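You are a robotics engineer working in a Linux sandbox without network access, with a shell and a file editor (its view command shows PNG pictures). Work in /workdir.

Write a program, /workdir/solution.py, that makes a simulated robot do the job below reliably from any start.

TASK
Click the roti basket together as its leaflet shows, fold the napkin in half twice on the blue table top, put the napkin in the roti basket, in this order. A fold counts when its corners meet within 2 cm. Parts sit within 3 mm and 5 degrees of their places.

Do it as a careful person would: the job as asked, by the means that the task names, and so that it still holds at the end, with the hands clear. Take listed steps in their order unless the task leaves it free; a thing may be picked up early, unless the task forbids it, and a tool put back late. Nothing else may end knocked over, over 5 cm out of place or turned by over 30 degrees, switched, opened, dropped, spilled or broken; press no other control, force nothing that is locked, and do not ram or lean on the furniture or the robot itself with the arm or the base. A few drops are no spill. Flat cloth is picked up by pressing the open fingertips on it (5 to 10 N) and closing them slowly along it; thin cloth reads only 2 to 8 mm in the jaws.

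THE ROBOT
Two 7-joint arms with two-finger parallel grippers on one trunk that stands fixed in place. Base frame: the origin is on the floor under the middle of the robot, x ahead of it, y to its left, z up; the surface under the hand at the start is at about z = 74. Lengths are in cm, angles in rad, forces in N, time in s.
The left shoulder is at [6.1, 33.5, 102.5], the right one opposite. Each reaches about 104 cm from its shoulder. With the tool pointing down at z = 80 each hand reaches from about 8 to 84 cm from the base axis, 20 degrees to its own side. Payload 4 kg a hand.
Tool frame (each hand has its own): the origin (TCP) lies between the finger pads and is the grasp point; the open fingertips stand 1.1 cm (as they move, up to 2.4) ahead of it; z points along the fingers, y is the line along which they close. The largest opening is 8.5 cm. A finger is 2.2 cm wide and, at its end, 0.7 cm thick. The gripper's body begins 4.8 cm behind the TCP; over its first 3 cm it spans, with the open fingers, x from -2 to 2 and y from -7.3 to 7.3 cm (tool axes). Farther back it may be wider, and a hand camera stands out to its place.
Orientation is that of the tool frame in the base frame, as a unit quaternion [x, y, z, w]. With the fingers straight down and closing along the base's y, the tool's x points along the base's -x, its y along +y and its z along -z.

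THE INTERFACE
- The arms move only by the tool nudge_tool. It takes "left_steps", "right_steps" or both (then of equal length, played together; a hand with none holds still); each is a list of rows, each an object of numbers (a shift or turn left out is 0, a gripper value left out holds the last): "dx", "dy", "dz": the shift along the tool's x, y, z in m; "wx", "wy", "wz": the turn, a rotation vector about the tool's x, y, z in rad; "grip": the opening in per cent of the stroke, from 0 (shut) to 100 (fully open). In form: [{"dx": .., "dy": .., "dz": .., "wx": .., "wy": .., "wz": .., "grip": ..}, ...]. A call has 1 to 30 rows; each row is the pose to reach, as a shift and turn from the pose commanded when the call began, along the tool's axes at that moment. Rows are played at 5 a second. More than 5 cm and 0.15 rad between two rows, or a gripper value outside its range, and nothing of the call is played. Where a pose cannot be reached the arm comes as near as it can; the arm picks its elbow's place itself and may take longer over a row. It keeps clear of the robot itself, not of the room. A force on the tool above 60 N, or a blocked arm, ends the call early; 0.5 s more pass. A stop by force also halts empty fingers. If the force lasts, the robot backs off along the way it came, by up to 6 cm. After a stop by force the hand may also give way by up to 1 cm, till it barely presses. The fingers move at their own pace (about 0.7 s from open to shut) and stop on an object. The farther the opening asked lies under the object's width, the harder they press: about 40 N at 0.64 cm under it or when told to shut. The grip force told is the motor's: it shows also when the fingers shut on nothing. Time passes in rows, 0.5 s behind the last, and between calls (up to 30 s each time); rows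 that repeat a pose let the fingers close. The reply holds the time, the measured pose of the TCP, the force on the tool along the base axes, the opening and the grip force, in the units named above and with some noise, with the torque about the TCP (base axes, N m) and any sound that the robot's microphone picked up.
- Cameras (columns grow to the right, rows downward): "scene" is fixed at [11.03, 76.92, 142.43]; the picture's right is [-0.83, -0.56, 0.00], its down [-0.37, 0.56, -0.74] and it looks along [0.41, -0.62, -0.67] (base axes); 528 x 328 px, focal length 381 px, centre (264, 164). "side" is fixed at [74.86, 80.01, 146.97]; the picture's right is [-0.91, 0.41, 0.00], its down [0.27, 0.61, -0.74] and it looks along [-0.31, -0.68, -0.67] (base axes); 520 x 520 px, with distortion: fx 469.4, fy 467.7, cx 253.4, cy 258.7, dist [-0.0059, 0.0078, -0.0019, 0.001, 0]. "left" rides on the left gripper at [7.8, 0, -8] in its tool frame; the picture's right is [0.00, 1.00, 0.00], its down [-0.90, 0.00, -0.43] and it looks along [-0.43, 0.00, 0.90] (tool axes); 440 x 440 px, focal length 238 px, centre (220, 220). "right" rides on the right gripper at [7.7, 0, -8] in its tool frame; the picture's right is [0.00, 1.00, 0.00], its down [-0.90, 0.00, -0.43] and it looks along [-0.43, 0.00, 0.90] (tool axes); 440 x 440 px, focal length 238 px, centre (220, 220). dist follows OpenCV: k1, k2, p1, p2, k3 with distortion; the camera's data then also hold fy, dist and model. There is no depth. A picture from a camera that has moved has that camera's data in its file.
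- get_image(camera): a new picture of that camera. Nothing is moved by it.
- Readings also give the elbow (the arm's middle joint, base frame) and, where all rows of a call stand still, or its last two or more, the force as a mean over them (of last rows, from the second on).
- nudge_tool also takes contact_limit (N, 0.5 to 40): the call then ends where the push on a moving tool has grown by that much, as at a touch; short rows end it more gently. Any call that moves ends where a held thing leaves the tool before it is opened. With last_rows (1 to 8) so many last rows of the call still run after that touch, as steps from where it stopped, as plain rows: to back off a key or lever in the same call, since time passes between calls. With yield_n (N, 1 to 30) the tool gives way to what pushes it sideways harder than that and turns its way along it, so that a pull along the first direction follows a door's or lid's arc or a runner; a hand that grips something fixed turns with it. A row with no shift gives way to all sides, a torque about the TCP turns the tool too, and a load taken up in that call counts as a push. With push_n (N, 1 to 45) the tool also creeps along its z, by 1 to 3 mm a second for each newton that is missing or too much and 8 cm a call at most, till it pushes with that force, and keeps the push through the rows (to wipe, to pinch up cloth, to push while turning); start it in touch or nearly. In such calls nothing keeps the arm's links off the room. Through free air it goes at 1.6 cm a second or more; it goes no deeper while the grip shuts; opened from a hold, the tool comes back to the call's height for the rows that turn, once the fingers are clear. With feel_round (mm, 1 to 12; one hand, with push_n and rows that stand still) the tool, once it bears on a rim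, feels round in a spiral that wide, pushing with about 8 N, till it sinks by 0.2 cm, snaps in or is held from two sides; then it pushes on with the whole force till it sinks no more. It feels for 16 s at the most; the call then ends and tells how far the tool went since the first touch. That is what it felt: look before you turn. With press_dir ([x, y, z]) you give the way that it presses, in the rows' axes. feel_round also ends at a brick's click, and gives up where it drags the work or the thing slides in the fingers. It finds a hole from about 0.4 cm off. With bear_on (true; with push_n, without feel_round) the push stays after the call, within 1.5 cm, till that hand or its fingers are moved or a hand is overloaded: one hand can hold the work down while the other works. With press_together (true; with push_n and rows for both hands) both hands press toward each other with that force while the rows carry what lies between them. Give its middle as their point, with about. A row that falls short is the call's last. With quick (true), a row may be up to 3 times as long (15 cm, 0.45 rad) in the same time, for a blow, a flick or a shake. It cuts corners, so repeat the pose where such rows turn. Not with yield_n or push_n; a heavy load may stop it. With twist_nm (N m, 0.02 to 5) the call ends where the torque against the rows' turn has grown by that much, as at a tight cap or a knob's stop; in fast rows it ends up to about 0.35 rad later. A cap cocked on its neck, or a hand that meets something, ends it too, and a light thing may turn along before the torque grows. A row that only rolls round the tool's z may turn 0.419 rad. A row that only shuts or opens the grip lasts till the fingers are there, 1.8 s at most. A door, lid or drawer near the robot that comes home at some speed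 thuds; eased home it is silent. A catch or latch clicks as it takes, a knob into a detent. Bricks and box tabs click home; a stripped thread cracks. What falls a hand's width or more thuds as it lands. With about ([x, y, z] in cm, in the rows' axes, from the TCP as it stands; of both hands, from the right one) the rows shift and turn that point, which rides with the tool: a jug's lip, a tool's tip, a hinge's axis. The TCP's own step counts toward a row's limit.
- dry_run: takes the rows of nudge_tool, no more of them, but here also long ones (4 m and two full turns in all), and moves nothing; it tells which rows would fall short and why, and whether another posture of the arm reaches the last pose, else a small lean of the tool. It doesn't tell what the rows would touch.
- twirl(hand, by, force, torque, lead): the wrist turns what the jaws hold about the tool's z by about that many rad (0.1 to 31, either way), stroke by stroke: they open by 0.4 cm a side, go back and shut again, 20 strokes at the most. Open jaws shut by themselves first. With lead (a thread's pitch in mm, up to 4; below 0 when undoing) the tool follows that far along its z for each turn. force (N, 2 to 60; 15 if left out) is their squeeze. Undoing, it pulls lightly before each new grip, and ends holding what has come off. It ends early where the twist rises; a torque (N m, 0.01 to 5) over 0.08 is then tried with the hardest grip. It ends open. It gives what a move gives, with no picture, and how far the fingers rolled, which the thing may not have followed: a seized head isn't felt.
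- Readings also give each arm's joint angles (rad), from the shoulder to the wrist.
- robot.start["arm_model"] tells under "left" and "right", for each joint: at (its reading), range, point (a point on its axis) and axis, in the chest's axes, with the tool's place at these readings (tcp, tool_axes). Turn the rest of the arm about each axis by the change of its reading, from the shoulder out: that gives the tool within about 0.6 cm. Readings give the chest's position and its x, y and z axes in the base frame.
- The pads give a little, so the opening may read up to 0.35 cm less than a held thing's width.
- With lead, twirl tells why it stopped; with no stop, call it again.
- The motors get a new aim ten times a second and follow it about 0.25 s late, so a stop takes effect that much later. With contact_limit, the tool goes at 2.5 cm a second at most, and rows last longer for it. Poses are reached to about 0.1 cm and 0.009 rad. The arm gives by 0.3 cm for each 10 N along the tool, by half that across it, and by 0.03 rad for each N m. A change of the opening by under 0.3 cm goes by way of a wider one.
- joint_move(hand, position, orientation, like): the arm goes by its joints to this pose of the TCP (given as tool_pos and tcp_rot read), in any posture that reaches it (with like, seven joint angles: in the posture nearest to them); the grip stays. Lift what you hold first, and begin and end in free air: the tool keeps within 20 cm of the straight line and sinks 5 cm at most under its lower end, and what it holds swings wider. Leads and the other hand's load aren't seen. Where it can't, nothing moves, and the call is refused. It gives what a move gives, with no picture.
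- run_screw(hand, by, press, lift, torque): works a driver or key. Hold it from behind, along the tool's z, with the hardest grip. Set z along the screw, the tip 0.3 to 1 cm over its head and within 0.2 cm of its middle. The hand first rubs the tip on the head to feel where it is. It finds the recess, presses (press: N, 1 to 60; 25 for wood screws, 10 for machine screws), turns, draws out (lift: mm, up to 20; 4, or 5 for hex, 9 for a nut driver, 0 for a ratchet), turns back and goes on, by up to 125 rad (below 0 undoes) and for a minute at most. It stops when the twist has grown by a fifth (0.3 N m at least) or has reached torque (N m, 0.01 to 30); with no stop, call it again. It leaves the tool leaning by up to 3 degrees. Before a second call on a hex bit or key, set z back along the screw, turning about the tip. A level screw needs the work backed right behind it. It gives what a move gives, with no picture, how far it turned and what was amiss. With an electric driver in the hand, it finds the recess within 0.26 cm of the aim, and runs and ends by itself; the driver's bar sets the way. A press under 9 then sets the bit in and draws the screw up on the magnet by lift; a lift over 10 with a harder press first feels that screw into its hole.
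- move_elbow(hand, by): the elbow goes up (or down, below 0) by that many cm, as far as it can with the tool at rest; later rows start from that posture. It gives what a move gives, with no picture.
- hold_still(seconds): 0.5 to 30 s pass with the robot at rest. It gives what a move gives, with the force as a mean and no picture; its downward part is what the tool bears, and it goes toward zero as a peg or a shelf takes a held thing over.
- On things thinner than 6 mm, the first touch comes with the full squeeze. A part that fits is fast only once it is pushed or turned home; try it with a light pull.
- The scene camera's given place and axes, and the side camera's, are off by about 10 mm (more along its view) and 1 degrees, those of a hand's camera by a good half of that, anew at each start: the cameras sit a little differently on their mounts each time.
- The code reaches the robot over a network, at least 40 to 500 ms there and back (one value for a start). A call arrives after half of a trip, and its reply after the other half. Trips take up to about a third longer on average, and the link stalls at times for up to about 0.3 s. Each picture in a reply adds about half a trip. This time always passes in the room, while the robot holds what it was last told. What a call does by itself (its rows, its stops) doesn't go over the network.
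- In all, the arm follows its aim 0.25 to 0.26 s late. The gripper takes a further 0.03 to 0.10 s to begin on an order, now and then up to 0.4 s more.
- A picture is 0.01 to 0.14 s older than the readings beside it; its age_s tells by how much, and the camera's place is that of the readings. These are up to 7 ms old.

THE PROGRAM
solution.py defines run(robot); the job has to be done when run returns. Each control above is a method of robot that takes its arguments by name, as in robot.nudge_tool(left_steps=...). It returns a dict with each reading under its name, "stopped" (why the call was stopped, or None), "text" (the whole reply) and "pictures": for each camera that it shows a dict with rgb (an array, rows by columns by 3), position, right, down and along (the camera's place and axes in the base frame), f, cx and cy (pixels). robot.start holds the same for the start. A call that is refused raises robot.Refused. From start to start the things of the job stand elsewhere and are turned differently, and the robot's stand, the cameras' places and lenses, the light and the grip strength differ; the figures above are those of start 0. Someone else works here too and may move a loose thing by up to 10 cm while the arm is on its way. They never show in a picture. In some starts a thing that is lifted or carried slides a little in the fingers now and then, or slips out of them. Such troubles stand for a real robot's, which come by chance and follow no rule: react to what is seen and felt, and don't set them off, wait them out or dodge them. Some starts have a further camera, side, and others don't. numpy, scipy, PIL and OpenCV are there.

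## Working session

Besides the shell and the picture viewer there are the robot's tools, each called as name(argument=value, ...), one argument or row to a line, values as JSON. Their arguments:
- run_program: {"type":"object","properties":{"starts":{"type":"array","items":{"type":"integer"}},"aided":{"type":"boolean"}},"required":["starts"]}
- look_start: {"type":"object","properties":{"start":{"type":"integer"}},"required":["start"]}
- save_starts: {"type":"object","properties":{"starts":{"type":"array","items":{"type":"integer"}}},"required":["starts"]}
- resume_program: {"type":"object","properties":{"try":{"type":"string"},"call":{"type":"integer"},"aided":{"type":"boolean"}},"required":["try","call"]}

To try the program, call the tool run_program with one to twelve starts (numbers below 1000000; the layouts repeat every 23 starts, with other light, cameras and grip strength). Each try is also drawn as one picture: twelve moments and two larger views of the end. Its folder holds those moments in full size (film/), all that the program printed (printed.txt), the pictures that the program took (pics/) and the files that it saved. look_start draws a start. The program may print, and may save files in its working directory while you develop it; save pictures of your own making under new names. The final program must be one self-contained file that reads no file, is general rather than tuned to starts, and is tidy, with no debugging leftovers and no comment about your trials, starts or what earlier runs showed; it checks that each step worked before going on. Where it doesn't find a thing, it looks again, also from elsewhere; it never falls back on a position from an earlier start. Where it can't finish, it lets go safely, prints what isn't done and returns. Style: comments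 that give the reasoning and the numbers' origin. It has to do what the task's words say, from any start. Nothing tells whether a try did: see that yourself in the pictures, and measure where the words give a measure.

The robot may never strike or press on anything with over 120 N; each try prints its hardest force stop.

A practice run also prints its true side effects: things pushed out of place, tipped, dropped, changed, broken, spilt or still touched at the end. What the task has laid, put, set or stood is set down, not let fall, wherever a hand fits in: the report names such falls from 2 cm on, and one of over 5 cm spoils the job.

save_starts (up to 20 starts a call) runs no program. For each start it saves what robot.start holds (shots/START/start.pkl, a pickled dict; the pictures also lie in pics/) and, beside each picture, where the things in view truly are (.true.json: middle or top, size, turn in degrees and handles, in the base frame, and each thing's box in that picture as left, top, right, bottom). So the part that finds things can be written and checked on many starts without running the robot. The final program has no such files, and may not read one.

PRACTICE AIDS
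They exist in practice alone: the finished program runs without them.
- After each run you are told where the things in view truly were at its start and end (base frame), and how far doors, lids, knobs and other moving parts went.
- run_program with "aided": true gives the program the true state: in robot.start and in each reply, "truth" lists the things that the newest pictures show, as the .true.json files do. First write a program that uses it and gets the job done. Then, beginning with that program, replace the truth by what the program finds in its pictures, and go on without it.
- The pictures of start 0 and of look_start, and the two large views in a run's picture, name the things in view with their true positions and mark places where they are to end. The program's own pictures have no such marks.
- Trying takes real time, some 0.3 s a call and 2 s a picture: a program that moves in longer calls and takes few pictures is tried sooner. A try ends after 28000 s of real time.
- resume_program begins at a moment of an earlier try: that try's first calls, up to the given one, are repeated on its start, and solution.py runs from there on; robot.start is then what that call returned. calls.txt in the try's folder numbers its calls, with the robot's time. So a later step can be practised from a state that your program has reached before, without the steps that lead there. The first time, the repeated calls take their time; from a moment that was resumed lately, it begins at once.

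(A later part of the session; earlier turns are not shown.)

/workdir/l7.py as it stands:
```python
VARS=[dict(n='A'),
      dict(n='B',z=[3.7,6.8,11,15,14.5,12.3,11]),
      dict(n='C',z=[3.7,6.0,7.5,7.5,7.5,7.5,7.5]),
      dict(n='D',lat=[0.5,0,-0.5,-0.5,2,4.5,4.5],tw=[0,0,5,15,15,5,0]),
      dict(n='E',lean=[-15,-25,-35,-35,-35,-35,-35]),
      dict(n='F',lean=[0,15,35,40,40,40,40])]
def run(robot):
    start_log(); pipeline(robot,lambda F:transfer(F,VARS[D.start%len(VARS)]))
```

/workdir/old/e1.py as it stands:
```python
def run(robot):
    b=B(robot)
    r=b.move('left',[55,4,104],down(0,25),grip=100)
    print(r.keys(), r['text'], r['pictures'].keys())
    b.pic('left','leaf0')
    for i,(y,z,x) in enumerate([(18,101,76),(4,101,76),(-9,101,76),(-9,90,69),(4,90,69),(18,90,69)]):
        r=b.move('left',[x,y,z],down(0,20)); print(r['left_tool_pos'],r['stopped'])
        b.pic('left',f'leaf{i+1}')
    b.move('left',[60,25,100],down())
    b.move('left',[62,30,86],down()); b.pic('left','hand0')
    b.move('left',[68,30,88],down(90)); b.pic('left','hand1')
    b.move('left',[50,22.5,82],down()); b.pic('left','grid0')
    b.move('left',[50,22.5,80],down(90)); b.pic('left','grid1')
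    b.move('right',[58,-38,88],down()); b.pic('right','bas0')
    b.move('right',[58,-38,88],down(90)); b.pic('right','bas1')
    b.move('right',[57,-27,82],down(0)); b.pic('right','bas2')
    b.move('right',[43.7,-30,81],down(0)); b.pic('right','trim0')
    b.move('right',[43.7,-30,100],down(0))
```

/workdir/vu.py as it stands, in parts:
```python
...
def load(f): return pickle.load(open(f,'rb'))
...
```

```bash
cd /workdir; ./F 053
```

```text
# 504
it slipped out of the fingers
 031 fallen3 grid at [43. -7.] [(0.71, [43.1, -6.9, 74.9], 7, 4)] [([49.7, -57.1, 75.4], -73.0, 2), ([43.3, -6.9, 74.9],
 felt [ 0.17 -0.19 -0.05]
# 505
it slipped out of the fingers
 025 fallen3 grid at [53. -9.] [(0.72, [52.6, -9.1, 74.9], -1, 4)] [([52.8, -9.1, 74.9], 88.0, 0), ([48.4, 40.1, 74.8], 
 felt [-0.04 0.05 -0.12]
# 506
it slipped out of the fingers
 022 fallen3 grid at [53. -1.] [(0.72, [52.5, -1.4, 74.8], 178, 5)] [([52.7, -1.4, 74.9], 88.0, 0), ([48.7, 42.1, 74.8],
 felt [-0.18 0.16 -0.3 ]
a grid is not where it was
 033 fallen3 grid at [53. 36.] [(0.93, [53.4, 36.1, 74.5], 81, 3)] [([57.5, -43.1, 75.2], 87.0, 0), ([53.5, 36.4, 74.8],
 felt [-0.06 -0.05 -0.29]
# 507
RES handle #0 NO short -0.02 F [-1.7, 0.0, 9.3] true [-0.03 -0.04 0.2 ] 0 tilt 4
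# 508
# 509
FAIL the right hand did not get there: stopped in row 4 (right hand): the arm was blocked (upper arm on something outsid
# 510
a trim is not where it was
 037 fallen3 trim at [ 32. -45.] [(0.99, [32.1, -43.7, 75.4], 86, 0)] [([32.3, -43.7, 74.6], 86.0, 0), ([66.6, -32.6, 74
 felt [-0.06 0.04 0.27]
# 511
# 512
# 513
# 514
it slipped out of the fingers
 022 fallen3 grid at [ 55. -18.] [(0.76, [52.7, -17.8, 74.5], 0, 1)] [([54.1, -17.7, 74.9], -89.0, 0), ([46.5, 36.4, 74.
 felt [ 0.01 -0.05 -0.32]
it slipped out of the fingers
 028 fallen3 grid at [ 55. -33.] [(0.85, [55.3, -33.0, 75.0], 0, 2)] [([55.3, -32.8, 75.2], -90.0, 0), ([46.5, 36.4, 74.
 felt [ 0.01 0.04 -0.28]
it slipped out of the fingers
 034 fallen3 grid at [ 55. -43.] [(0.87, [55.2, -42.6, 74.9], 0, 2)] [([55.2, -42.5, 75.4], -90.0, 2), ([46.5, 36.4, 74.
 felt [ 0.09 -0.05 -0.44]
# 515
the fingers were stopped short of a handle
 060 fallen3 handle at [73. 27.] [] [([73.0, 28.8, 77.2], -90.0, 0), ([52.8, -47.0, 80.0], -140.0, 0)]
 064 fallen3 handle at [ 63. -51.] [] [([73.0, 28.8, 77.2], -90.0, 0), ([52.8, -47.0, 80.0], -140.0, 0)]
 067 fallen3 handle at [ 60. -28.] [] [([73.0, 28.8, 77.2], -90.0, 0), ([52.8, -47.0, 80.0], -140.0, 0)]
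 071 fallen3 handle at [73. 27.] [] [([73.0, 28.8, 77.2], -90.0, 0), ([52.8, -47.0, 80.0], -140.0, 0)]
 074 fallen3 handle at [72. 23.] [] [([73.0, 28.8, 77.2], -90.0, 0), ([52.8, -47.0, 80.0], -140.0, 0)]
 078 fallen3 handle at [73. 26.] [] [([73.0, 28.8, 77.2], -90.0, 0), ([52.8, -47.0, 80.0], -140.0, 0)]
 081 fallen3 handle at [65. 52.] [] [([73.0, 28.8, 77.2], -90.0, 0), ([52.8, -47.0, 80.0], -140.0, 0)]
 085 fallen3 handle at [50. 5.] [] [([73.0, 28.8, 77.2], -90.0, 0), ([52.8, -47.0, 80.0], -140.0, 0)]
 089 fallen3 handle at [43. 49.] [] [([73.0, 28.8, 77.2], -90.0, 0), ([52.8, -47.0, 80.0], -140.0, 0)]
 092 fallen3 handle at [49. 51.] [] [([73.0, 28.8, 77.2], -90.0, 0), ([52.8, -47.0, 80.0], -140.0, 0)]
 096 fallen3 handle at [ 75. -18.] [] [([73.0, 28.8, 77.2], -90.0, 0), ([52.8, -47.0, 80.0], -140.0, 0)]
 099 fallen3 handle at [53. 2.] [] [([73.0, 28.8, 77.2], -90.0, 0), ([52.8, -47.0, 80.0], -140.0, 0)]
 103 fallen3 handle at [35. 2.] [] [([73.0, 28.8, 77.2], -90.0, 0), ([52.8, -47.0, 80.0], -140.0, 0)]
 106 fallen3 handle at [ 50. -19.] [] [([73.0, 28.8, 77.2], -90.0, 0), ([52.8, -47.0, 80.0], -140.0, 0)]
 110 fallen3 handle at [ 70. -45.] [] [([73.0, 28.8, 77.2], -90.0, 0), ([52.8, -47.0, 80.0], -140.0, 0)]
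 113 fallen3 handle at [ 65. -49.] [] [([73.0, 28.8, 77.2], -90.0, 0), ([52.8, -47.0, 80.0], -140.0, 0)]
 117 fallen3 handle at [ 53. -50.] [] [([73.0, 28.8, 77.2], -90.0, 0), ([52.8, -47.0, 80.0], -140.0, 0)]
 120 fallen3 handle at [ 60. -31.] [] [([73.0, 28.8, 77.2], -90.0, 0), ([52.8, -47.0, 80.0], -140.0, 0)]
 124 fallen3 handle at [ 67. -46.] [] [([73.0, 28.8, 77.2], -90.0, 0), ([52.8, -47.0, 80.0], -140.0, 0)]
 127 fallen3 handle at [ 70. -42.] [] [([73.0, 28.8, 77.2], -90.0, 0), ([52.8, -47.0, 80.0], -140.0, 0)]
 131 fallen3 handle at [ 54. -44.] [] [([73.0, 28.8, 77.2], -90.0, 0), ([52.8, -47.0, 80.0], -140.0, 0)]
 134 fallen3 handle at [ 52. -37.] [] [([73.0, 28.8, 77.2], -90.0, 0), ([52.8, -47.0, 80.0], -140.0, 0)]
```

```bash
cd /workdir; for s in 504 510 505 511 506 512 507 513 508 514 509 515; do ./S 053 $s | grep -v 'looking again' | sed 's/ top .*//; s/ r \[.*\] az/ az/' | awk '/^#/{printf "\n%s\n",$0;next}{printf "%s | ",$0}' | sed 's/TR //g; s/ST //g; s/max //g; s/ L [0-9.]*//g'; done; echo; grep -h FAIL runs/053_start509/log.txt; tail -25 runs/053_start509/log.txt | cut -c1-220
```

```text
# 504 VAR n: A
flat 1.3 t [-0.8 -0.1 0.5] r [-0.6 -0.4 -0.7] | 18 1.3 t [-0.8 -0.3 0.5] az 111 | 14 1.3 t [-0.7 -0.2 0.5] az 109 | 10 1.3 t [-0.8 -0.3 0.5] az 116 | 8 1.2 t [-0.5 -0.1 0.4] az 115 | 6 0.9 t [-0.2 0.2 0.4] az 111 | 4 0.9 t [-0.2 0.1 0.3] az 107 | 2 1.4 t [0.1 0.6 0.6] az 108 | 0 0.9 t [0.2 0.6 0.8] az 108 | -4 0.8 t [0.2 0.7 0.8] az 106 | -7 0.8 t [-0.1 0.4 0.5] az 103 | end 0.8 t [-0. 0.5 0.6] r [-0.6 -0.5 -0.5] | 
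# 510 VAR n: A
flat 1.0 t [-0.4 0.6 0.5] r [-0.6 -0.4 -0.8] | 18 0.9 t [-0.3 0.5 0.5] az 103 | 14 0.9 t [-0.4 0.5 0.5] az 101 | 10 1.0 t [-0.4 0.4 0.4] az 110 | 8 0.8 t [-0.2 0.5 0.4] az 109 | 6 0.9 t [0. 0.5 0.3] az 105 | 4 0.9 t [-0. 0.4 0.3] az 100 | 2 1.6 t [0.5 1. 0.9] az 104 | 0 1.3 t [0.7 1.1 1. ] az 105 | -4 1.2 t [0.5 1.1 0.9] az 105 | -7 1.1 t [0.2 0.9 0.6] az 104 | end 1.0 t [0.2 0.8 0.6] r [-0.6 -0.6 -0.6] | 
# 505 VAR n: B, z: [3.7, 6.8, 11, 15, 14.5, 12.3, 11]
flat 0.8 t [-0.1 0.6 0.5] r [-0.3 -0.1 -0.6] | 18 0.8 t [-0.1 0.4 0.4] az 110 | 14 0.8 t [-0.1 0.4 0.5] az 110 | 10 1.0 t [0.2 0.5 0.4] az 113 | 8 1.1 t [0.2 0.5 0.4] az 109 | 6 1.4 t [0.3 0.5 0.4] az 108 | 4 1.5 t [0.6 0.6 0.5] az 110 | 2 1.1 t [0.6 0.7 0.5] az 116 | 0 1.0 t [0.5 0.6 0.5] az 112 | -4 0.9 t [0.5 0.6 0.5] az 107 | -7 1.1 t [0.6 0.6 0.6] az 104 | end 1.0 t [0.7 0.6 0.5] r [-0.7 -0.3 -0.6] | 
# 511 VAR n: B, z: [3.7, 6.8, 11, 15, 14.5, 12.3, 11]
flat 1.2 t [-0.5 0.4 0.6] r [-0.4 -0.2 -0.8] | 18 1.1 t [-0.6 0.2 0.5] az 107 | 14 1.1 t [-0.6 0.1 0.4] az 108 | 10 0.9 t [0.2 0.8 0.5] az 114 | 8 1.4 t [0.6 1.2 0.4] az 113 | 6 1.6 t [0.9 1.2 0.5] az 108 | 4 1.4 t [0.8 1.3 0.5] az 110 | 2 1.3 t [0.7 1.2 0.5] az 105 | 0 1.3 t [0.7 1.2 0.5] az 104 | -4 1.3 t [0.7 1.2 0.5] az 101 | -7 1.3 t [0.8 1.2 0.6] az 102 | end 1.2 t [0.7 1.1 0.5] r [-0.8 -0.5 -0.7] | 
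# 506 VAR n: C, z: [3.7, 6.0, 7.5, 7.5, 7.5, 7.5, 7.5]
flat 1.6 t [0.3 1.1 0.1] r [ 0.3 0.6 -0.7] | 18 1.6 t [0.5 1.2 0.2] az 115 | 14 1.6 t [0.5 1.1 0.1] az 113 | 10 1.6 t [0.5 1.3 0.1] az 114 | 8 1.5 t [ 0.4 1.1 -0. ] az 112 | 6 1.5 t [0.5 1.2 0.1] az 106 | 4 1.4 t [0.7 1.3 0.3] az 102 | 2 1.5 t [1.1 1.5 0.9] az 105 | 0 2.3 t [1.2 1.8 1.2] az 106 | -4 2.4 t [0.6 1.1 0.7] az 104 | -7 1.6 t [1.2 1.6 0.7] az 101 | end 1.6 t [1.1 1.6 0.7] r [ 0.3 0.3 -0.8] | 
# 512 VAR n: C, z: [3.7, 6.0, 7.5, 7.5, 7.5, 7.5, 7.5]
flat 1.4 t [-0. 1.1 0.2] r [ 0.3 0.4 -0.6] | 18 1.2 t [0.2 1.1 0.2] az 103 | 14 1.2 t [0.2 1.1 0.2] az 103 | 10 1.2 t [ 0.1 1.1 -0. ] az 106 | 8 1.2 t [-0. 1. -0.1] az 103 | 6 1.2 t [ 0.2 1.1 -0.1] az 99 | 4 1.4 t [0.3 1.2 0.1] az 98 | 2 1.7 t [0.8 1.6 0.6] az 103 | 0 2.1 t [0.9 1.9 0.8] az 101 | -4 2.1 t [0.5 1.4 0.4] az 102 | -7 1.8 t [0.9 1.7 0.5] az 99 | end 1.9 t [0.9 1.8 0.5] r [-0.6 -0.4 -1. ] | 
# 507 VAR n: D, lat: [0.5, 0, -0.5, -0.5, 2, 4.5, 4.5], tw: [0, 0, 5, 15, 15, 5, 0]
flat 5.0 t [ 0.5 4.3 -0.7] r [-1. -0.8 -1.5] | 18 5.1 t [ 0.7 4.2 -0.9] az 100 | 14 5.0 t [ 0.7 4.2 -0.8] az 100 | 10 5.6 t [ 1. 4.6 -0.9] az 112 | 8 5.5 t [ 1.1 4.6 -0.8] az 115 | 6 5.5 t [ 1.1 4.6 -0.8] az 114 | 4 5.8 t [ 0.9 4.8 -0.9] az 112 | 2 6.1 t [ 1.6 5.2 -0.4] az 110 | 0 6.0 t [ 1.5 5.5 -0.4] az 116 | -4 5.8 t [ 1.5 4.9 -0.4] az 106 | -7 6.1 t [ 1.5 5.6 -0.5] az 97 | end 6.2 t [ 1.6 5.7 -0.5] r [-0.9 -1.3 -1.4] | 
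# 513 VAR n: D, lat: [0.5, 0, -0.5, -0.5, 2, 4.5, 4.5], tw: [0, 0, 5, 15, 15, 5, 0]
flat 1.8 t [0.7 1.8 0.2] r [-0.3 -0. -0.6] | 18 1.5 t [0.5 1.5 0.2] az 104 | 14 1.5 t [0.5 1.5 0.1] az 103 | 10 2.0 t [1.3 1.9 0.2] az 108 | 8 2.1 t [1.3 2.1 0.1] az 113 | 6 2.2 t [1.3 2.1 0.2] az 115 | 4 2.3 t [1.1 2.1 0.1] az 112 | 2 2.7 t [1.9 2.3 0.7] az 106 | 0 2.3 t [1.3 2. 0.2] az 108 | -4 3.1 t [1.4 2. 0.5] az 98 | -7 2.7 t [1.7 2.6 0.5] az 94 | end 2.7 t [1.6 2.6 0.6] r [-1.3 -0.6 -0.6] | 
# 508 VAR n: E, lean: [-15, -25, -35, -35, -35, -35, -35]
flat 0.8 t [-0.2 0.6 0.4] r [-0.2 0. -0.6] | 18 0.8 t [0.1 0.5 0.5] az 112 | 14 0.7 t [0. 0.5 0.4] az 111 | 10 0.9 t [0.4 0.9 0.5] az 117 | 8 0.9 t [0.5 0.8 0.4] az 112 | 6 1.0 t [0.6 0.9 0.3] az 107 | 4 0.8 t [0.4 0.7 0.3] az 105 | 2 1.2 t [0.9 1.2 0.7] az 110 | 0 1.5 t [0.7 1.2 0.7] az 112 | -4 1.8 t [0.5 1.1 0.6] az 109 | -7 1.0 t [0.5 1. 0.5] az 105 | end 1.1 t [0.6 1.1 0.6] r [-0.2 -0. -0.5] | 
# 514 VAR n: E, lean: [-15, -25, -35, -35, -35, -35, -35]
flat 1.3 t [0.2 1.3 0.3] r [-0.3 -0.3 -0.7] | 18 1.3 t [0.3 1.3 0.5] az 131 | 14 1.4 t [0.4 1.3 0.4] az 129 | 10 1.3 t [0.3 1.2 0.3] az 124 | 8 1.3 t [0.2 1.2 0.3] az 120 | 6 1.3 t [0.4 1.2 0.2] az 114 | 4 1.2 t [0.3 1. 0.2] az 114 | 2 1.5 t [0.6 1.4 0.3] az 114 | 0 1.6 t [0.7 1.5 0.4] az 116 | -4 1.6 t [0.5 1.5 0.4] az 118 | -7 1.4 t [0.3 1.4 0.3] az 111 | end 1.4 t [0.2 1.3 0.4] r [-0.4 -0.2 -0.5] | 
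# 509 VAR n: F, lean: [0, 15, 35, 40, 40, 40, 40]
flat 0.8 t [-0.4 0.3 0.2] r [-0.2 0. -0.6] | 18 1.1 t [-0.6 0. -0. ] az 95 | 14 1.0 t [-0.6 0.1 -0.1] az 92 | 10 2.0 t [ 0.6 1.3 -0.1] az 92 | 8 2.3 t [1. 1.6 0. ] az 91 | FAIL the right hand did not get there: stopped in row 4 (right hand): the arm was blocked (upper arm | 
# 515 VAR n: F, lean: [0, 15, 35, 40, 40, 40, 40]
flat 0.9 t [-0.4 0.4 0.3] r [-0.6 -0.4 -0.8] | 18 0.9 t [-0.6 0.2 0. ] az 102 | 14 0.8 t [-0.4 0.4 0.1] az 99 | 10 2.9 t [1.5 2.3 0.1] az 98 | 8 4.0 t [2.3 3.2 0.2] az 94 | 6 4.2 t [2. 3.2 0.2] az 89 | 4 3.9 t [2.2 3.1 0.4] az 87 | 2 4.1 t [2.2 3.4 0.4] az 88 | 0 4.1 t [1.1 2.4 0.1] az 98 | -4 4.4 t [2.3 3.7 0.6] az 91 | -7 4.0 t [2.2 3.4 0.6] az 83 | end 4.3 t [2.7 3.8 0.6] r [-2.2 -1.9 -0.7] | 
FAIL the right hand did not get there: stopped in row 4 (right hand): the arm was blocked (upper arm on something outside); the commanded pose is now the measured one
         ~~^^
  File "solution.py", line 2148, in <lambda>
    for st in (scene.first_look,lambda:A.install(GRIDS),lambda:A.install(TRIMS),lambda:A.move_basket(places(scene)[1]),lambda:A.install(HANDLES),lambda:(F.fold(places(scene)[0]),last(F))):
                                                                                                                                                                                  ~~~~^^^
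  File "solution.py", line 2173, in <lambda>
    start_log(); pipeline(robot,lambda F:transfer(F,VARS[D.start%len(VARS)]))
                                         ~~~~~~~~^^^^^^^^^^^^^^^^^^^^^^^^^^^
  File "solution.py", line 2143, in transfer
    arms.go(hand,*map(at,ss),step=g('step',0.7)); trace(F,f'{ss[-1]:.0f}')
    ~~~~~~~^^^^^^^^^^^^^^^^^^^^^^^^^^^^^^^^^^^^^
  File "solution.py", line 275, in go
    self.fail(hand)
    ~~~~~~~~~^^^^^^
  File "solution.py", line 281, in fail
    raise Trouble(f"the {hand} hand did not get there: {why}")
<run_path>.Trouble: the right hand did not get there: stopped in row 4 (right hand): the arm was blocked (upper arm on something outside); the commanded pose is now the measured one
FAIL the right hand did not get there: stopped in row 4 (right hand): the arm was blocked (upper arm on something outside); the commanded pose is now the measured one
    ! r 576.3 [ 57.32 -26.09  83.05] F [-1.0, 0.9, 0.1] stopped in row 15 (right hand): the arm was blocked (upper arm on something outside); the  []
FINAL grid [ 0.02 -0.06  0.  ] 0 0
FINAL grid [-0.15 -0.09  0.  ] 0 0
FINAL trim [-0.03 -0.05  0.  ] 0 0
FINAL trim [-0.03 -0.02  0.  ] 0 0
FINAL handle [-0.04 -0.03  0.  ] 0 0
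FINAL handle [-0.03 -0.04  0.  ] 0 0
DONE 581.8
```

```bash
cd /workdir; grep -n 'NAP\|napkin\|^    !' runs/053_start507/log.txt | tail -14 | cut -c1-250; python t60.py 053 | cut -c1-200; grep -n -B12 -m1 'stopped short' runs/053_start515/log.txt | cut -c1-200; grep -v fallen runs/053_start515/log.txt | grep -A22 'stopped short' | cut -c1-170; ls runs/053_start507/*.png | tail -24
```

```text
66:    ! r 257.4 [ 65.71 -44.1   80.62] F [-0.1, 0.1, -0.4] stopped in row 11 (right hand):  by as much as was asked; the commanded pose now lies on t ['heard: snap']
83:    ! r 327.4 [ 65.32 -37.99  83.93] F [-0.4, -0.7, 0.4] stopped in row 10 (right hand):  by as much as was asked; the commanded pose now lies on t []
84:    ! r 346.6 [ 65.46 -38.03  82.78] F [-1.1, -2.5, 16.0]  ['heard: snap']
94:    ! r 381.7 [ 48.67 -52.55  83.57] F [-0.5, -0.3, -0.6] stopped in row 12 (right hand):  by as much as was asked; the commanded pose now lies on t []
95:    ! r 384.0 [ 48.66 -52.59  82.68] F [-0.5, -0.2, 1.4] stopped in row 4 (right hand): it sank and bears again, or is held from two sides; the com ['heard: snap']
97:== napkin [ 63.4 -13.1  74.1] [63.21 -2.19 74.1 ] [ 64.78 -25.02  74.1 ] err [ 0.13  0.   -0.45] [ 0.56 -4.09 -0.05] [ 0.88  3.08 -0.85]
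98:NAP pinch 427.4 [[49.3, 1.4, 74.1], [52.2, -28.8, 74.1], [76.8, -28.4, 74.1], [76.0, 1.8, 74.1]] top 76.1 d [26.7  24.6  30.34 30.21 40.55 38.77] op [0.14, 0.16]
99:NAP carry 432.1 [[62.3, 16.3, 77.0], [61.5, -13.5, 77.5], [63.0, -15.3, 79.7], [63.5, 14.2, 77.4]] top 92.9 d [ 2.45  3.21 29.81 29.59 31.72 27.77] op [0.14, 0.16]
100:NAP carry 443.4 [[55.2, 16.4, 74.1], [54.3, -13.9, 74.1], [53.3, -15.2, 74.2], [54.7, 14.8, 74.2]] top 76.6 d [ 1.68  1.64 30.31 30.03 31.66 28.7 ] op [0.14, 0.16]
101:NAP fold1 451.4 [[55.1, 16.0, 74.1], [54.0, -14.4, 74.1], [53.0, -15.6, 74.2], [54.6, 14.3, 74.2]] top 76.5 d [ 1.77  1.57 30.42 29.94 31.67 28.71] op [8.48, 0.16]
102:NAP carry 459.6 [[55.1, 16.0, 74.1], [54.3, 15.1, 74.3], [52.0, 18.3, 74.1], [54.5, 14.5, 74.2]] top 77.5 d [1.62 3.95 1.22 4.55 3.86 0.64] op [8.48, 0.16]
103:NAP fold2 471.9 [[53.8, 16.4, 74.1], [52.8, 16.0, 74.3], [50.1, 18.7, 74.1], [53.3, 14.8, 74.2]] top 76.1 d [1.68 3.82 1.1  5.05 4.36 1.3 ] op [8.48, 0.01]
107:NAP pinch 494.6 [[54.2, 16.7, 74.1], [53.0, 16.5, 74.3], [50.3, 18.9, 74.1], [53.6, 15.1, 74.2]] top 76.3 d [1.71 3.62 1.23 5.03 4.48 1.53] op [8.48, 0.26]
119:    ! l 546.4 [ 40.57 -18.7   90.71] F [0.2, -0.1, -0.4]  ['left hand out of reach, approached as far as the arm can: row 2 (row 2: joint 5, 7 at its end (1 is at the shoulder); short by 0.1 cm and 0.']
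 0 053 506 yaw  2.4 at [56.9 -2.4] f1 D-A [-0.4 -0.6] C-B [ 0.4  0.3] | tCB  1.0  0.8 tBA  0.1  0.3 rBA  0.3 max 1.6 top 75.6 76.2 76.3 [0.18, 0.21]
 1 053 507 yaw  3.9 at [ 63.4 -13.1] f1 D-A [-0.5 -1.7] C-B [-1.  -1.2] | tCB  3.9  3.8 tBA -0.1  0.4 rBA -1.0 max 5.0 top 76.1 76.5 76.1 [0.14, 0.16]
 2 053 508 yaw  2.3 at [ 55.6   2.4] f1 D-A [-0.7 -0.2] C-B [ 0.4 -0.1] | tCB  1.3  0.8 tBA -0.7 -0.2 rBA -0.2 max 0.8 top 75.6 76.1 76.2 [0.21, 0.2]
 3 053 509 yaw  1.8 at [ 62.1   7.6] f1 D-A [-0.4 -0.4] C-B [ 0.3  0.1] | tCB  1.1  0.7 tBA -0.7 -0.4 rBA -0.1 max 0.8 top 75.6 76.2 76.2 [0.21, 0.17]
 4 053 510 yaw  2.1 at [51.9 -7.5] f1 D-A [-0.7 -0.3] C-B [ 0.3 -0.2] | tCB  2.0  1.0 tBA -1.3 -0.4 rBA -0.6 max 1.0 top 75.6 76.1 76.6 [0.16, 0.16]
 5 053 511 yaw  1.5 at [ 51.9   7.4] f1 D-A [-0.6 -0.3] C-B [ 0.3 -0.1] | tCB  1.5  0.8 tBA -1.2 -0.5 rBA -0.4 max 1.2 top 75.5 76.1 76.4 [0.18, 0.21]
 6 053 512 yaw  1.3 at [ 66.3   5.7] f1 D-A [-0.2 -0.6] C-B [ 0.2  0.2] | tCB  1.9  1.1 tBA -0.8 -0.0 rBA  0.3 max 1.4 top 75.6 76.2 76.3 [0.19, 0.19]
 7 053 513 yaw -2.7 at [53.8 -5.1] f1 D-A [-0.4 -0.4] C-B [ 0.3  0.1] | tCB  2.2  1.1 tBA -0.4  0.7 rBA -0.3 max 1.8 top 75.6 76.2 76.1 [0.2, 0.2]
 8 053 514 yaw  3.4 at [55.6 -6.2] f1 D-A [-0.3 -0.5] C-B [ 0.2  0.1] | tCB  2.1  1.1 tBA -0.8  0.2 rBA -0.4 max 1.3 top 75.6 76.1 76.1 [0.18, 0.17]
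 9 053 515 yaw  1.8 at [62.  -7.6] f1 D-A [-0.4 -0.5] C-B [ 0.3  0.1] | tCB  1.5  0.8 tBA -1.1 -0.4 rBA -0.6 max 0.9 top 75.6 76.0 76.4 [0.16, 0.2]
21 053 504 yaw  1.9 at [47.  -7.5] f1 D-A [-0.6 -0.2] C-B [ 0.3 -0.1] | tCB  1.6  0.7 tBA -1.7 -0.8 rBA -0.6 max 1.3 top 75.6 76.1 76.5 [0.2, 0.19]
22 053 505 yaw  2.2 at [57.1 -2.5] f1 D-A [-0.6 -0.2] C-B [ 0.3 -0.1] | tCB  1.1  0.7 tBA -0.5 -0.1 rBA -0.3 max 0.8 top 75.6 76.2 76.2 [0.24, 0.17]
79-   050 refine handle sup 0.51/0.51 moved 0.25 err [-0.01 -0.14  0.08] -0.3 tilt 0.0/0
80-   051 refine handle sup 0.59/0.59 moved 0.10 err [-0.08 -0.07  0.06] 0.0 tilt 0.0/0
81-   052 pick handle sup 0.45 moved 0.01 err [-0.08 -0.07 -0.04] -0.1 tilt 0.2/1
82-   grip 0.98 37.8
83-   053 held [0.89, 0.94, 0.73, 0.92, 0.89, 0.92, 0.37, 0.15] change [ 0.    0.01 -0.   -0.29  0.03 -0.01] err [ 0.08 -0.02  0.01] -0.0 tilt 0.4/1
84-   053 refine basket sup 0.99/0.98 moved 0.10 err [ 0.04  0.11 -0.02] -0.2 tilt 0.2/0
85-   054 confirm basket sup 0.91 moved 0.03 err [ 0.07  0.11 -0.02] -0.2 tilt 0.2/0
86-    ! r 342.3 [ 51.94 -47.12  83.27] F [-0.1, -1.0, 0.0] stopped in row 13 (right hand):  by as much as was asked; the commanded pose now lies on t ['heard: snap']
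87-RES handle #0 OK short 0.13 F [-0.1, -1.0, 0.0] true [0.03 0.04 0.  ] 0 tilt 1
88-== handle right t 345 cost  3.51 at [73.  28.9]    0 lean x 35 y 20 cam  164-> 113 to [ 69.6 -33.   82. ]  -50 
89-   056 refine handle sup 0.69/0.64 moved 0.34 err [ 0.23 -0.11  0.  ] -0.2 tilt 0.0/0
90-    ! r 361.7 [69.46 26.63 83.93] F [0.8, -0.7, -0.5]  ['right hand out of reach, approached as far as the arm can: row 14 (row 14: joint 7 at its end (1 is at the shoulder); short by 0.1 cm and 0.
91:the fingers were stopped short of a handle; looking again
the fingers were stopped short of a handle; looking again
== handle right t 592 cost  3.51 at [73.  28.9]    0 lean x 35 y 20 cam  164-> 113 to [ 69.6 -33.   82. ]  -50 
    ! r 596.5 [ 55.52 -10.86  90.93] F [1.2, 0.6, 0.2]  ['right hand out of reach, approached as far as the arm can: row 12 (row 12: joint 7 at its end (1 is at the shoul
   135 refine handle sup 0.66/0.66 moved 0.34 err [ 0.23 -0.11  0.01] -0.1 tilt 0.0/0
   136 refine handle sup 0.78/0.74 moved 0.16 err [ 0.08 -0.14  0.06] 0.1 tilt 0.0/0
   137 pick handle sup 0.71 moved 0.09 err [ 0.08 -0.13  0.07] -0.5 tilt 0.9/1
   grip 0.98 38.1
   138 held [0.78, 0.77, 0.38, 0.35, 0.72, 0.64, 0.26, 0.18] change [ 0.02  0.   -0.    0.08 -0.35  0.06] err [ 0.18 -0.17 -0.  ] -0.6 tilt 0.9/1
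   138 refine basket sup 0.91/0.90 moved 0.17 err [0.13 0.05 0.04] -0.0 tilt 0.1/0
   139 confirm basket sup 0.92 moved 0.02 err [0.12 0.05 0.03] -0.2 tilt 0.1/0
    ! r 628.1 [ 68.66 -32.66  83.13] F [0.8, 0.5, -1.1] stopped in row 14 (right hand):  by as much as was asked; the commanded pose now lies on t ['heard: snap']
RES handle #0 OK short 0.16 F [0.8, 0.5, -1.1] true [-0.03 -0.04  0.  ] 0 tilt 0
== napkin [62.04 -7.64 74.1 ] [61.91  3.35 74.1 ] [ 62.62 -19.73  74.1 ] err [-0.08 -0.11 -0.03] [ 0.46 -4.25  0.  ] [-0.18  2.92 -0.05]
NAP pinch 676.7 [[47.9, 7.2, 74.1], [49.5, -23.0, 74.1], [76.2, -22.3, 74.1], [74.7, 7.9, 74.1]] top 75.6 d [26.81 26.71 30.24 30.24 40.88 39.87] op [0.16, 0.2]
NAP carry 680.9 [[67.6, 17.1, 77.1], [67.5, -13.2, 77.4], [68.9, -13.0, 77.4], [68.1, 15.9, 77.5]] top 92.4 d [ 1.36  1.41 30.3  28.91 30.13 29.11] op [0.16, 0.2]
NAP carry 691.9 [[60.5, 17.2, 74.1], [60.5, -13.1, 74.1], [60.7, -13.0, 74.3], [60.0, 16.7, 74.2]] top 76.0 d [ 0.71  0.3  30.3  29.71 30.2  29.8 ] op [0.16, 0.2]
NAP fold1 701.4 [[60.4, 17.0, 74.1], [60.4, -13.3, 74.1], [60.7, -13.2, 74.3], [60.0, 16.5, 74.2]] top 76.0 d [ 0.65  0.37 30.3  29.71 30.2  29.8 ] op [8.47, 0.2]
NAP carry 709.4 [[60.4, 17.1, 74.1], [60.7, 15.9, 74.4], [59.8, 17.1, 74.3], [59.6, 16.7, 74.2]] top 77.0 d [0.9  1.5  1.27 0.46 0.63 1.37] op [8.47, 0.15]
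NAP fold2 721.6 [[59.1, 17.7, 74.1], [59.0, 17.0, 74.5], [58.5, 17.7, 74.3], [58.4, 17.3, 74.2]] top 76.4 d [0.81 0.88 0.81 0.42 0.63 0.73] op [8.47, 0.01]
VAR {'n': 'F', 'lean': [0, 15, 35, 40, 40, 40, 40]}
ST flat   max 0.9 t [-0.4  0.4  0.3] r [-0.6 -0.4 -0.8] z [0.1 0.5 0.3 0.2] top 76.4 op 0.01 dir 48 mid [52.2 10. ]
   148 refine basket sup 0.97/0.93 moved 0.12 err [0.12 0.06 0.1 ] 0.2 tilt 0.0/0
NAP pinch 742.8 [[59.1, 18.1, 74.1], [58.9, 17.1, 74.5], [58.5, 18.0, 74.3], [58.4, 17.7, 74.2]] top 76.3 d [0.81 1.   1.1  0.33 0.64 0.84] op [8.47, 0.29]
runs/053_start507/060_insert_r.png
runs/053_start507/061_in_r.png
runs/053_start507/062_look_down_r.png
runs/053_start507/063_pinch.png
runs/053_start507/064_carry.png
runs/053_start507/065_carry.png
runs/053_start507/066_fold1.png
runs/053_start507/067_carry.png
runs/053_start507/068_fold2.png
runs/053_start507/069_look_down_r.png
runs/053_start507/070_look_down_r.png
runs/053_start507/071_pinch.png
runs/053_start507/072_tr.png
runs/053_start507/073_tr.png
runs/053_start507/074_tr.png
runs/053_start507/075_tr.png
runs/053_start507/076_tr.png
runs/053_start507/077_tr.png
runs/053_start507/078_tr.png
runs/053_start507/079_tr.png
runs/053_start507/080_tr.png
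runs/053_start507/081_tr.png
runs/053_start507/082_look_down_r.png
runs/053_start507/film.png
```

```bash
cd /workdir; cat mont.py; python - <<'EOF'
import cv2,numpy as np
d='runs/053_start507/'
ims=[cv2.resize(cv2.imread(d+f),(660,660),interpolation=cv2.INTER_CUBIC) for f in('062_look_down_r.png','070_look_down_r.png')]
cv2.imwrite('v.png',np.hstack(ims))
EOF
```

```text
import sys, cv2, numpy as np
def montage(files, out, cols, scale=1.0):
    ims=[cv2.imread(f) if isinstance(f,str) else f for f in files]
    ims=[i for i in ims if i is not None]
    if scale!=1: ims=[cv2.resize(i,None,fx=scale,fy=scale,interpolation=cv2.INTER_CUBIC) for i in ims]
    h=max(i.shape[0] for i in ims); w=max(i.shape[1] for i in ims)
    rows=(len(ims)+cols-1)//cols
    M=np.zeros((rows*h,cols*w,3),np.uint8)
    for k,i in enumerate(ims):
        M[k//cols*h:k//cols*h+i.shape[0],k%cols*w:k%cols*w+i.shape[1]]=i
    cv2.imwrite(out,M)
if __name__=='__main__':
    montage(sys.argv[4:],sys.argv[1],int(sys.argv[2]),float(sys.argv[3]))
```

View /workdir/v.png

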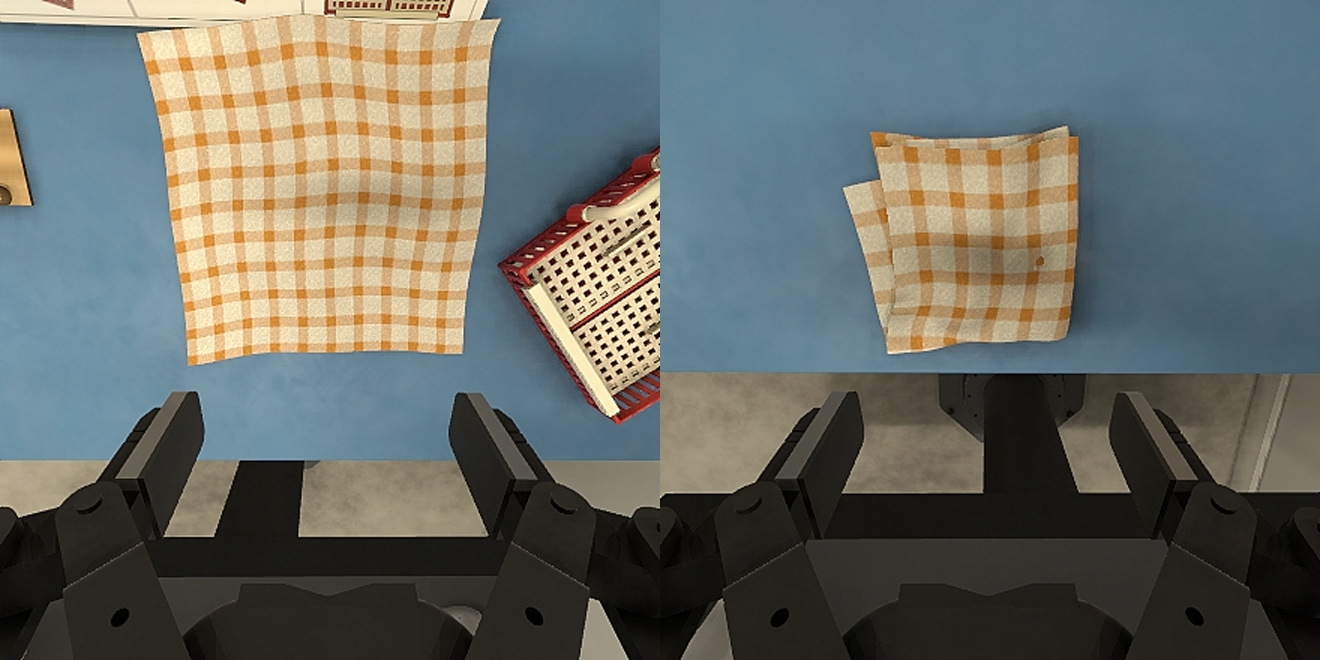

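```bash
cd /workdir; python t60.py 049 050 051 052 053 | cut -c1-175; grep -h 'napkin' shots/*/pics/000_scene.true.json | head -0; python - <<'EOF'
import json,glob
for s in range(23):
    T={}
    for f in glob.glob(f'/workdir/shots/{s}/pics/*.true.json'):
        d=json.load(open(f)); d=d if isinstance(d,list) else d.get('things',d)
        for t in d: T[t['name']]=t
    n=T['napkin']; l=T.get('roti basket leaflet')
    print(s,[c[2] for c in n['own_corners']],max(c[0] for c in n['own_corners']),l and l.get('centre'))
EOF
```

```text
 0 053 506 yaw  2.4 at [56.9 -2.4] f1 D-A [-0.4 -0.6] C-B [ 0.4  0.3] | tCB  1.0  0.8 tBA  0.1  0.3 rBA  0.3 max 1.6 top 75.6 76.2 76.3 [0.18, 0.21]
 1 053 507 yaw  3.9 at [ 63.4 -13.1] f1 D-A [-0.5 -1.7] C-B [-1.  -1.2] | tCB  3.9  3.8 tBA -0.1  0.4 rBA -1.0 max 5.0 top 76.1 76.5 76.1 [0.14, 0.16]
 2 053 508 yaw  2.3 at [ 55.6   2.4] f1 D-A [-0.7 -0.2] C-B [ 0.4 -0.1] | tCB  1.3  0.8 tBA -0.7 -0.2 rBA -0.2 max 0.8 top 75.6 76.1 76.2 [0.21, 0.2]
 3 049   3 yaw  1.9 at [ 62.    7.5] f1 D-A [-0.8 -0.3] C-B [ 0.3 -0.1] | tCB  1.1  0.6 tBA -0.7 -0.3 rBA -0.4 max 0.8 top 75.6 76.1 76.5 [0.17, 0.14]
 3 053 509 yaw  1.8 at [ 62.1   7.6] f1 D-A [-0.4 -0.4] C-B [ 0.3  0.1] | tCB  1.1  0.7 tBA -0.7 -0.4 rBA -0.1 max 0.8 top 75.6 76.2 76.2 [0.21, 0.17]
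 4 053 510 yaw  2.1 at [51.9 -7.5] f1 D-A [-0.7 -0.3] C-B [ 0.3 -0.2] | tCB  2.0  1.0 tBA -1.3 -0.4 rBA -0.6 max 1.0 top 75.6 76.1 76.6 [0.16, 0.16]
 5 053 511 yaw  1.5 at [ 51.9   7.4] f1 D-A [-0.6 -0.3] C-B [ 0.3 -0.1] | tCB  1.5  0.8 tBA -1.2 -0.5 rBA -0.4 max 1.2 top 75.5 76.1 76.4 [0.18, 0.21]
 6 049   6 yaw  1.0 at [ 66.4   5.6] f1 D-A [-0.8 -0.1] C-B [ 0.4 -0.1] | tCB  1.3  0.9 tBA -0.5 -0.1 rBA -0.5 max 1.0 top 75.5 76.2 76.4 [0.17, 0.19]
 6 053 512 yaw  1.3 at [ 66.3   5.7] f1 D-A [-0.2 -0.6] C-B [ 0.2  0.2] | tCB  1.9  1.1 tBA -0.8 -0.0 rBA  0.3 max 1.4 top 75.6 76.2 76.3 [0.19, 0.19]
 7 049   7 yaw -2.9 at [53.7 -5.1] f1 D-A [-0.8 -0.2] C-B [ 0.3 -0.1] | tCB  1.6  1.0 tBA -0.6  0.0 rBA -0.3 max 1.0 top 75.6 76.2 76.3 [0.21, 0.19]
 7 053 513 yaw -2.7 at [53.8 -5.1] f1 D-A [-0.4 -0.4] C-B [ 0.3  0.1] | tCB  2.2  1.1 tBA -0.4  0.7 rBA -0.3 max 1.8 top 75.6 76.2 76.1 [0.2, 0.2]
 8 049   8 yaw  3.7 at [55.6 -6. ] f1 D-A [-0.8 -0.3] C-B [ 0.2 -0.2] | tCB  1.1  0.9 tBA -0.2  0.0 rBA -0.4 max 1.0 top 75.6 76.2 76.3 [0.2, 0.18]
 8 053 514 yaw  3.4 at [55.6 -6.2] f1 D-A [-0.3 -0.5] C-B [ 0.2  0.1] | tCB  2.1  1.1 tBA -0.8  0.2 rBA -0.4 max 1.3 top 75.6 76.1 76.1 [0.18, 0.17]
 9 049   9 yaw  1.7 at [62.  -7.7] f1 D-A [-0.7 -0.3] C-B [ 0.5 -0.1] | tCB  1.2  0.8 tBA -0.9 -0.7 rBA -0.7 max 1.2 top 75.6 76.2 76.8 [0.19, 0.21]
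 9 053 515 yaw  1.8 at [62.  -7.6] f1 D-A [-0.4 -0.5] C-B [ 0.3  0.1] | tCB  1.5  0.8 tBA -1.1 -0.4 rBA -0.6 max 0.9 top 75.6 76.0 76.4 [0.16, 0.2]
10 052 401 yaw  1.7 at [46.9 -2.5] f1 D-A [-0.3 -0.4] C-B [ 0.2 -0.2] | tCB  2.0  1.1 tBA -0.4  0.6 rBA -0.6 max 1.6 top 75.5 76.0 75.9 [0.16, 0.14]
11 049  11 yaw  4.5 at [ 56.6 -10.1] f1 D-A [-0.6 -0.3] C-B [ 0.3 -0.1] | tCB  1.1  0.6 tBA -1.0 -0.7 rBA -0.7 max 1.2 top 75.6 76.1 76.5 [0.19, 0.19]
11 052 402 yaw  4.7 at [ 56.5 -10. ] f1 D-A [-0.6 -0.2] C-B [ 0.3 -0.1] | tCB  1.1  0.7 tBA -0.7 -0.4 rBA -0.4 max 1.0 top 75.6 76.1 76.3 [0.18, 0.21]
12 052 403 yaw  1.7 at [51.8 -7.7] f1 D-A [-0.6 -0.3] C-B [ 0.3 -0.1] | tCB  2.4  1.0 tBA -0.8  0.6 rBA -0.3 max 1.6 top 75.6 76.3 76.0 [0.18, 0.14]
13 052 404 yaw  1.6 at [ 61.9 -12.5] f1 D-A [-0.4 -0.5] C-B [ 0.2 -0.2] | tCB  1.8  1.0 tBA -1.1 -0.4 rBA -0.4 max 1.0 top 75.5 76.2 76.3 [0.49, 0.2]
14 049  14 yaw  1.7 at [56.9 -2.5] f1 D-A [-0.8 -0.2] C-B [ 0.4 -0.1] | tCB  2.2  1.2 tBA -0.5  0.4 rBA -0.4 max 1.7 top 75.5 76.2 76.1 [0.13, 0.15]
14 052 405 yaw  1.5 at [57.  -2.5] f1 D-A [-0.6 -0.2] C-B [ 0.3  0. ] | tCB  0.8  0.7 tBA -0.6 -0.6 rBA -0.1 max 1.1 top 75.6 76.2 76.1 [0.19, 0.22]
15 049  15 yaw  1.8 at [52.1 -0.7] f1 D-A [-0.8 -0.3] C-B [ 0.3 -0.1] | tCB  1.4  0.8 tBA -0.9 -0.4 rBA -0.5 max 1.0 top 75.6 76.2 76.3 [0.2, 0.2]
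15 052 406 yaw  2.1 at [52.2 -0.8] f1 D-A [-0.4 -0.5] C-B [ 0.2  0.1] | tCB  1.7  1.1 tBA -0.5  0.1 rBA -0.4 max 1.3 top 75.6 76.2 76.2 [0.21, 0.18]
16 049  16 yaw -6.2 at [53.8 -2.5] f1 D-A [-0.5 -0.3] C-B [ 2.5 -0.2] | tCB  1.9  1.6 tBA  0.1  0.4 rBA -1.2 max 2.3 top 75.6 76.2 76.7 [0.21, 0.19]
16 052 407 yaw -4.6 at [53.9 -2.6] f1 D-A [-0.3 -0.6] C-B [ 0.1  0. ] | tCB  2.5  2.3 tBA -1.0  0.1 rBA -0.3 max 2.6 top 75.6 76.1 76.0 [0.19, 0.15]
17 052 408 yaw  1.6 at [62.  -7.4] f1 D-A [-0.6 -0.2] C-B [ 0.3 -0.1] | tCB  1.2  0.8 tBA -0.8 -0.4 rBA -0.3 max 1.0 top 75.6 76.2 76.2 [0.16, 0.15]
18 052 409 yaw  1.5 at [46.9 -7.6] f1 D-A [-0.5 -0.3] C-B [ 0.3  0.1] | tCB  0.8  0.7 tBA -0.5 -0.5 rBA -0.1 max 1.1 top 75.6 76.2 76.1 [0.19, 0.22]
19 052 410 yaw  1.7 at [57.  -7.7] f1 D-A [-0.6 -0.3] C-B [ 0.3 -0.1] | tCB  1.5  0.8 tBA -0.9 -0.3 rBA -0.6 max 0.9 top 75.6 76.0 76.2 [0.19, 0.17]
20 049  20 yaw  2.5 at [ 46.9   2.6] f1 D-A [-0.8 -0.3] C-B [ 0.2 -0.2] | tCB  2.4  1.3 tBA -1.0  0.1 rBA -0.3 max 1.4 top 75.6 76.1 76.1 [0.2, 0.21]
20 052 411 yaw  1.8 at [ 46.9   2.4] f1 D-A [-0.3 -0.6] C-B [ 0.2  0. ] | tCB  0.9  0.6 tBA -0.6 -0.3 rBA -0.3 max 0.7 top 75.6 76.2 76.2 [0.17, 0.2]
21 053 504 yaw  1.9 at [47.  -7.5] f1 D-A [-0.6 -0.2] C-B [ 0.3 -0.1] | tCB  1.6  0.7 tBA -1.7 -0.8 rBA -0.6 max 1.3 top 75.6 76.1 76.5 [0.2, 0.19]
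22 049  22 yaw  1.8 at [57.  -2.6] f1 D-A [-0.8 -0.3] C-B [ 0.4 -0.2] | tCB  2.1  1.1 tBA -1.1 -0.1 rBA -0.6 max 1.2 top 75.6 76.0 76.3 [0.21, 0.21]
22 053 505 yaw  2.2 at [57.1 -2.5] f1 D-A [-0.6 -0.2] C-B [ 0.3 -0.1] | tCB  1.1  0.7 tBA -0.5 -0.1 rBA -0.3 max 0.8 top 75.6 76.2 76.2 [0.24, 0.17]
0 [74.1, 74.1, 74.2, 74.1] 73.0 [86.2, 4.4, 87.3]
1 [74.1, 74.1, 75.8, 74.2] 78.6 None
2 [74.9, 74.1, 74.2, 74.1] 71.7 None
3 [74.1, 74.1, 74.2, 74.1] 78.0 None
4 [74.1, 74.1, 74.2, 74.1] 68.0 [86.1, -7.0, 87.3]
5 [74.1, 74.1, 74.2, 74.1] 68.0 [83.1, 13.9, 87.3]
6 [74.1, 74.1, 74.2, 74.1] 82.0 None
7 [74.1, 74.1, 74.2, 74.1] 69.5 None
8 [74.1, 74.1, 74.2, 74.1] 72.0 [87.4, -4.2, 87.3]
9 [74.1, 74.1, 74.2, 74.1] 78.0 None
10 [74.1, 74.1, 74.2, 74.1] 63.0 [76.1, -2.8, 87.3]
11 [74.1, 74.1, 74.2, 74.1] 73.1 [89.7, -9.7, 87.3]
12 [74.1, 74.1, 74.2, 74.1] 68.0 [83.7, -14.1, 87.3]
13 [74.1, 74.1, 74.2, 74.1] 78.0 None
14 [74.1, 74.1, 74.2, 74.1] 73.0 None
15 [74.1, 74.1, 74.2, 74.1] 68.2 None
16 [74.1, 74.1, 74.2, 74.1] 70.2 None
17 [74.1, 74.1, 74.2, 74.1] 78.0 None
18 [74.1, 74.1, 74.2, 74.1] 63.0 [80.6, -5.7, 87.3]
19 [74.1, 74.1, 74.2, 74.1] 73.0 [85.8, -3.3, 87.3]
20 [74.1, 74.1, 74.2, 74.1] 63.0 [81.3, 2.7, 87.3]
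21 [74.1, 74.1, 74.2, 74.1] 63.0 [77.5, -2.1, 87.3]
22 [74.1, 74.1, 74.2, 74.1] 73.0 [91.2, -1.8, 87.3]
```

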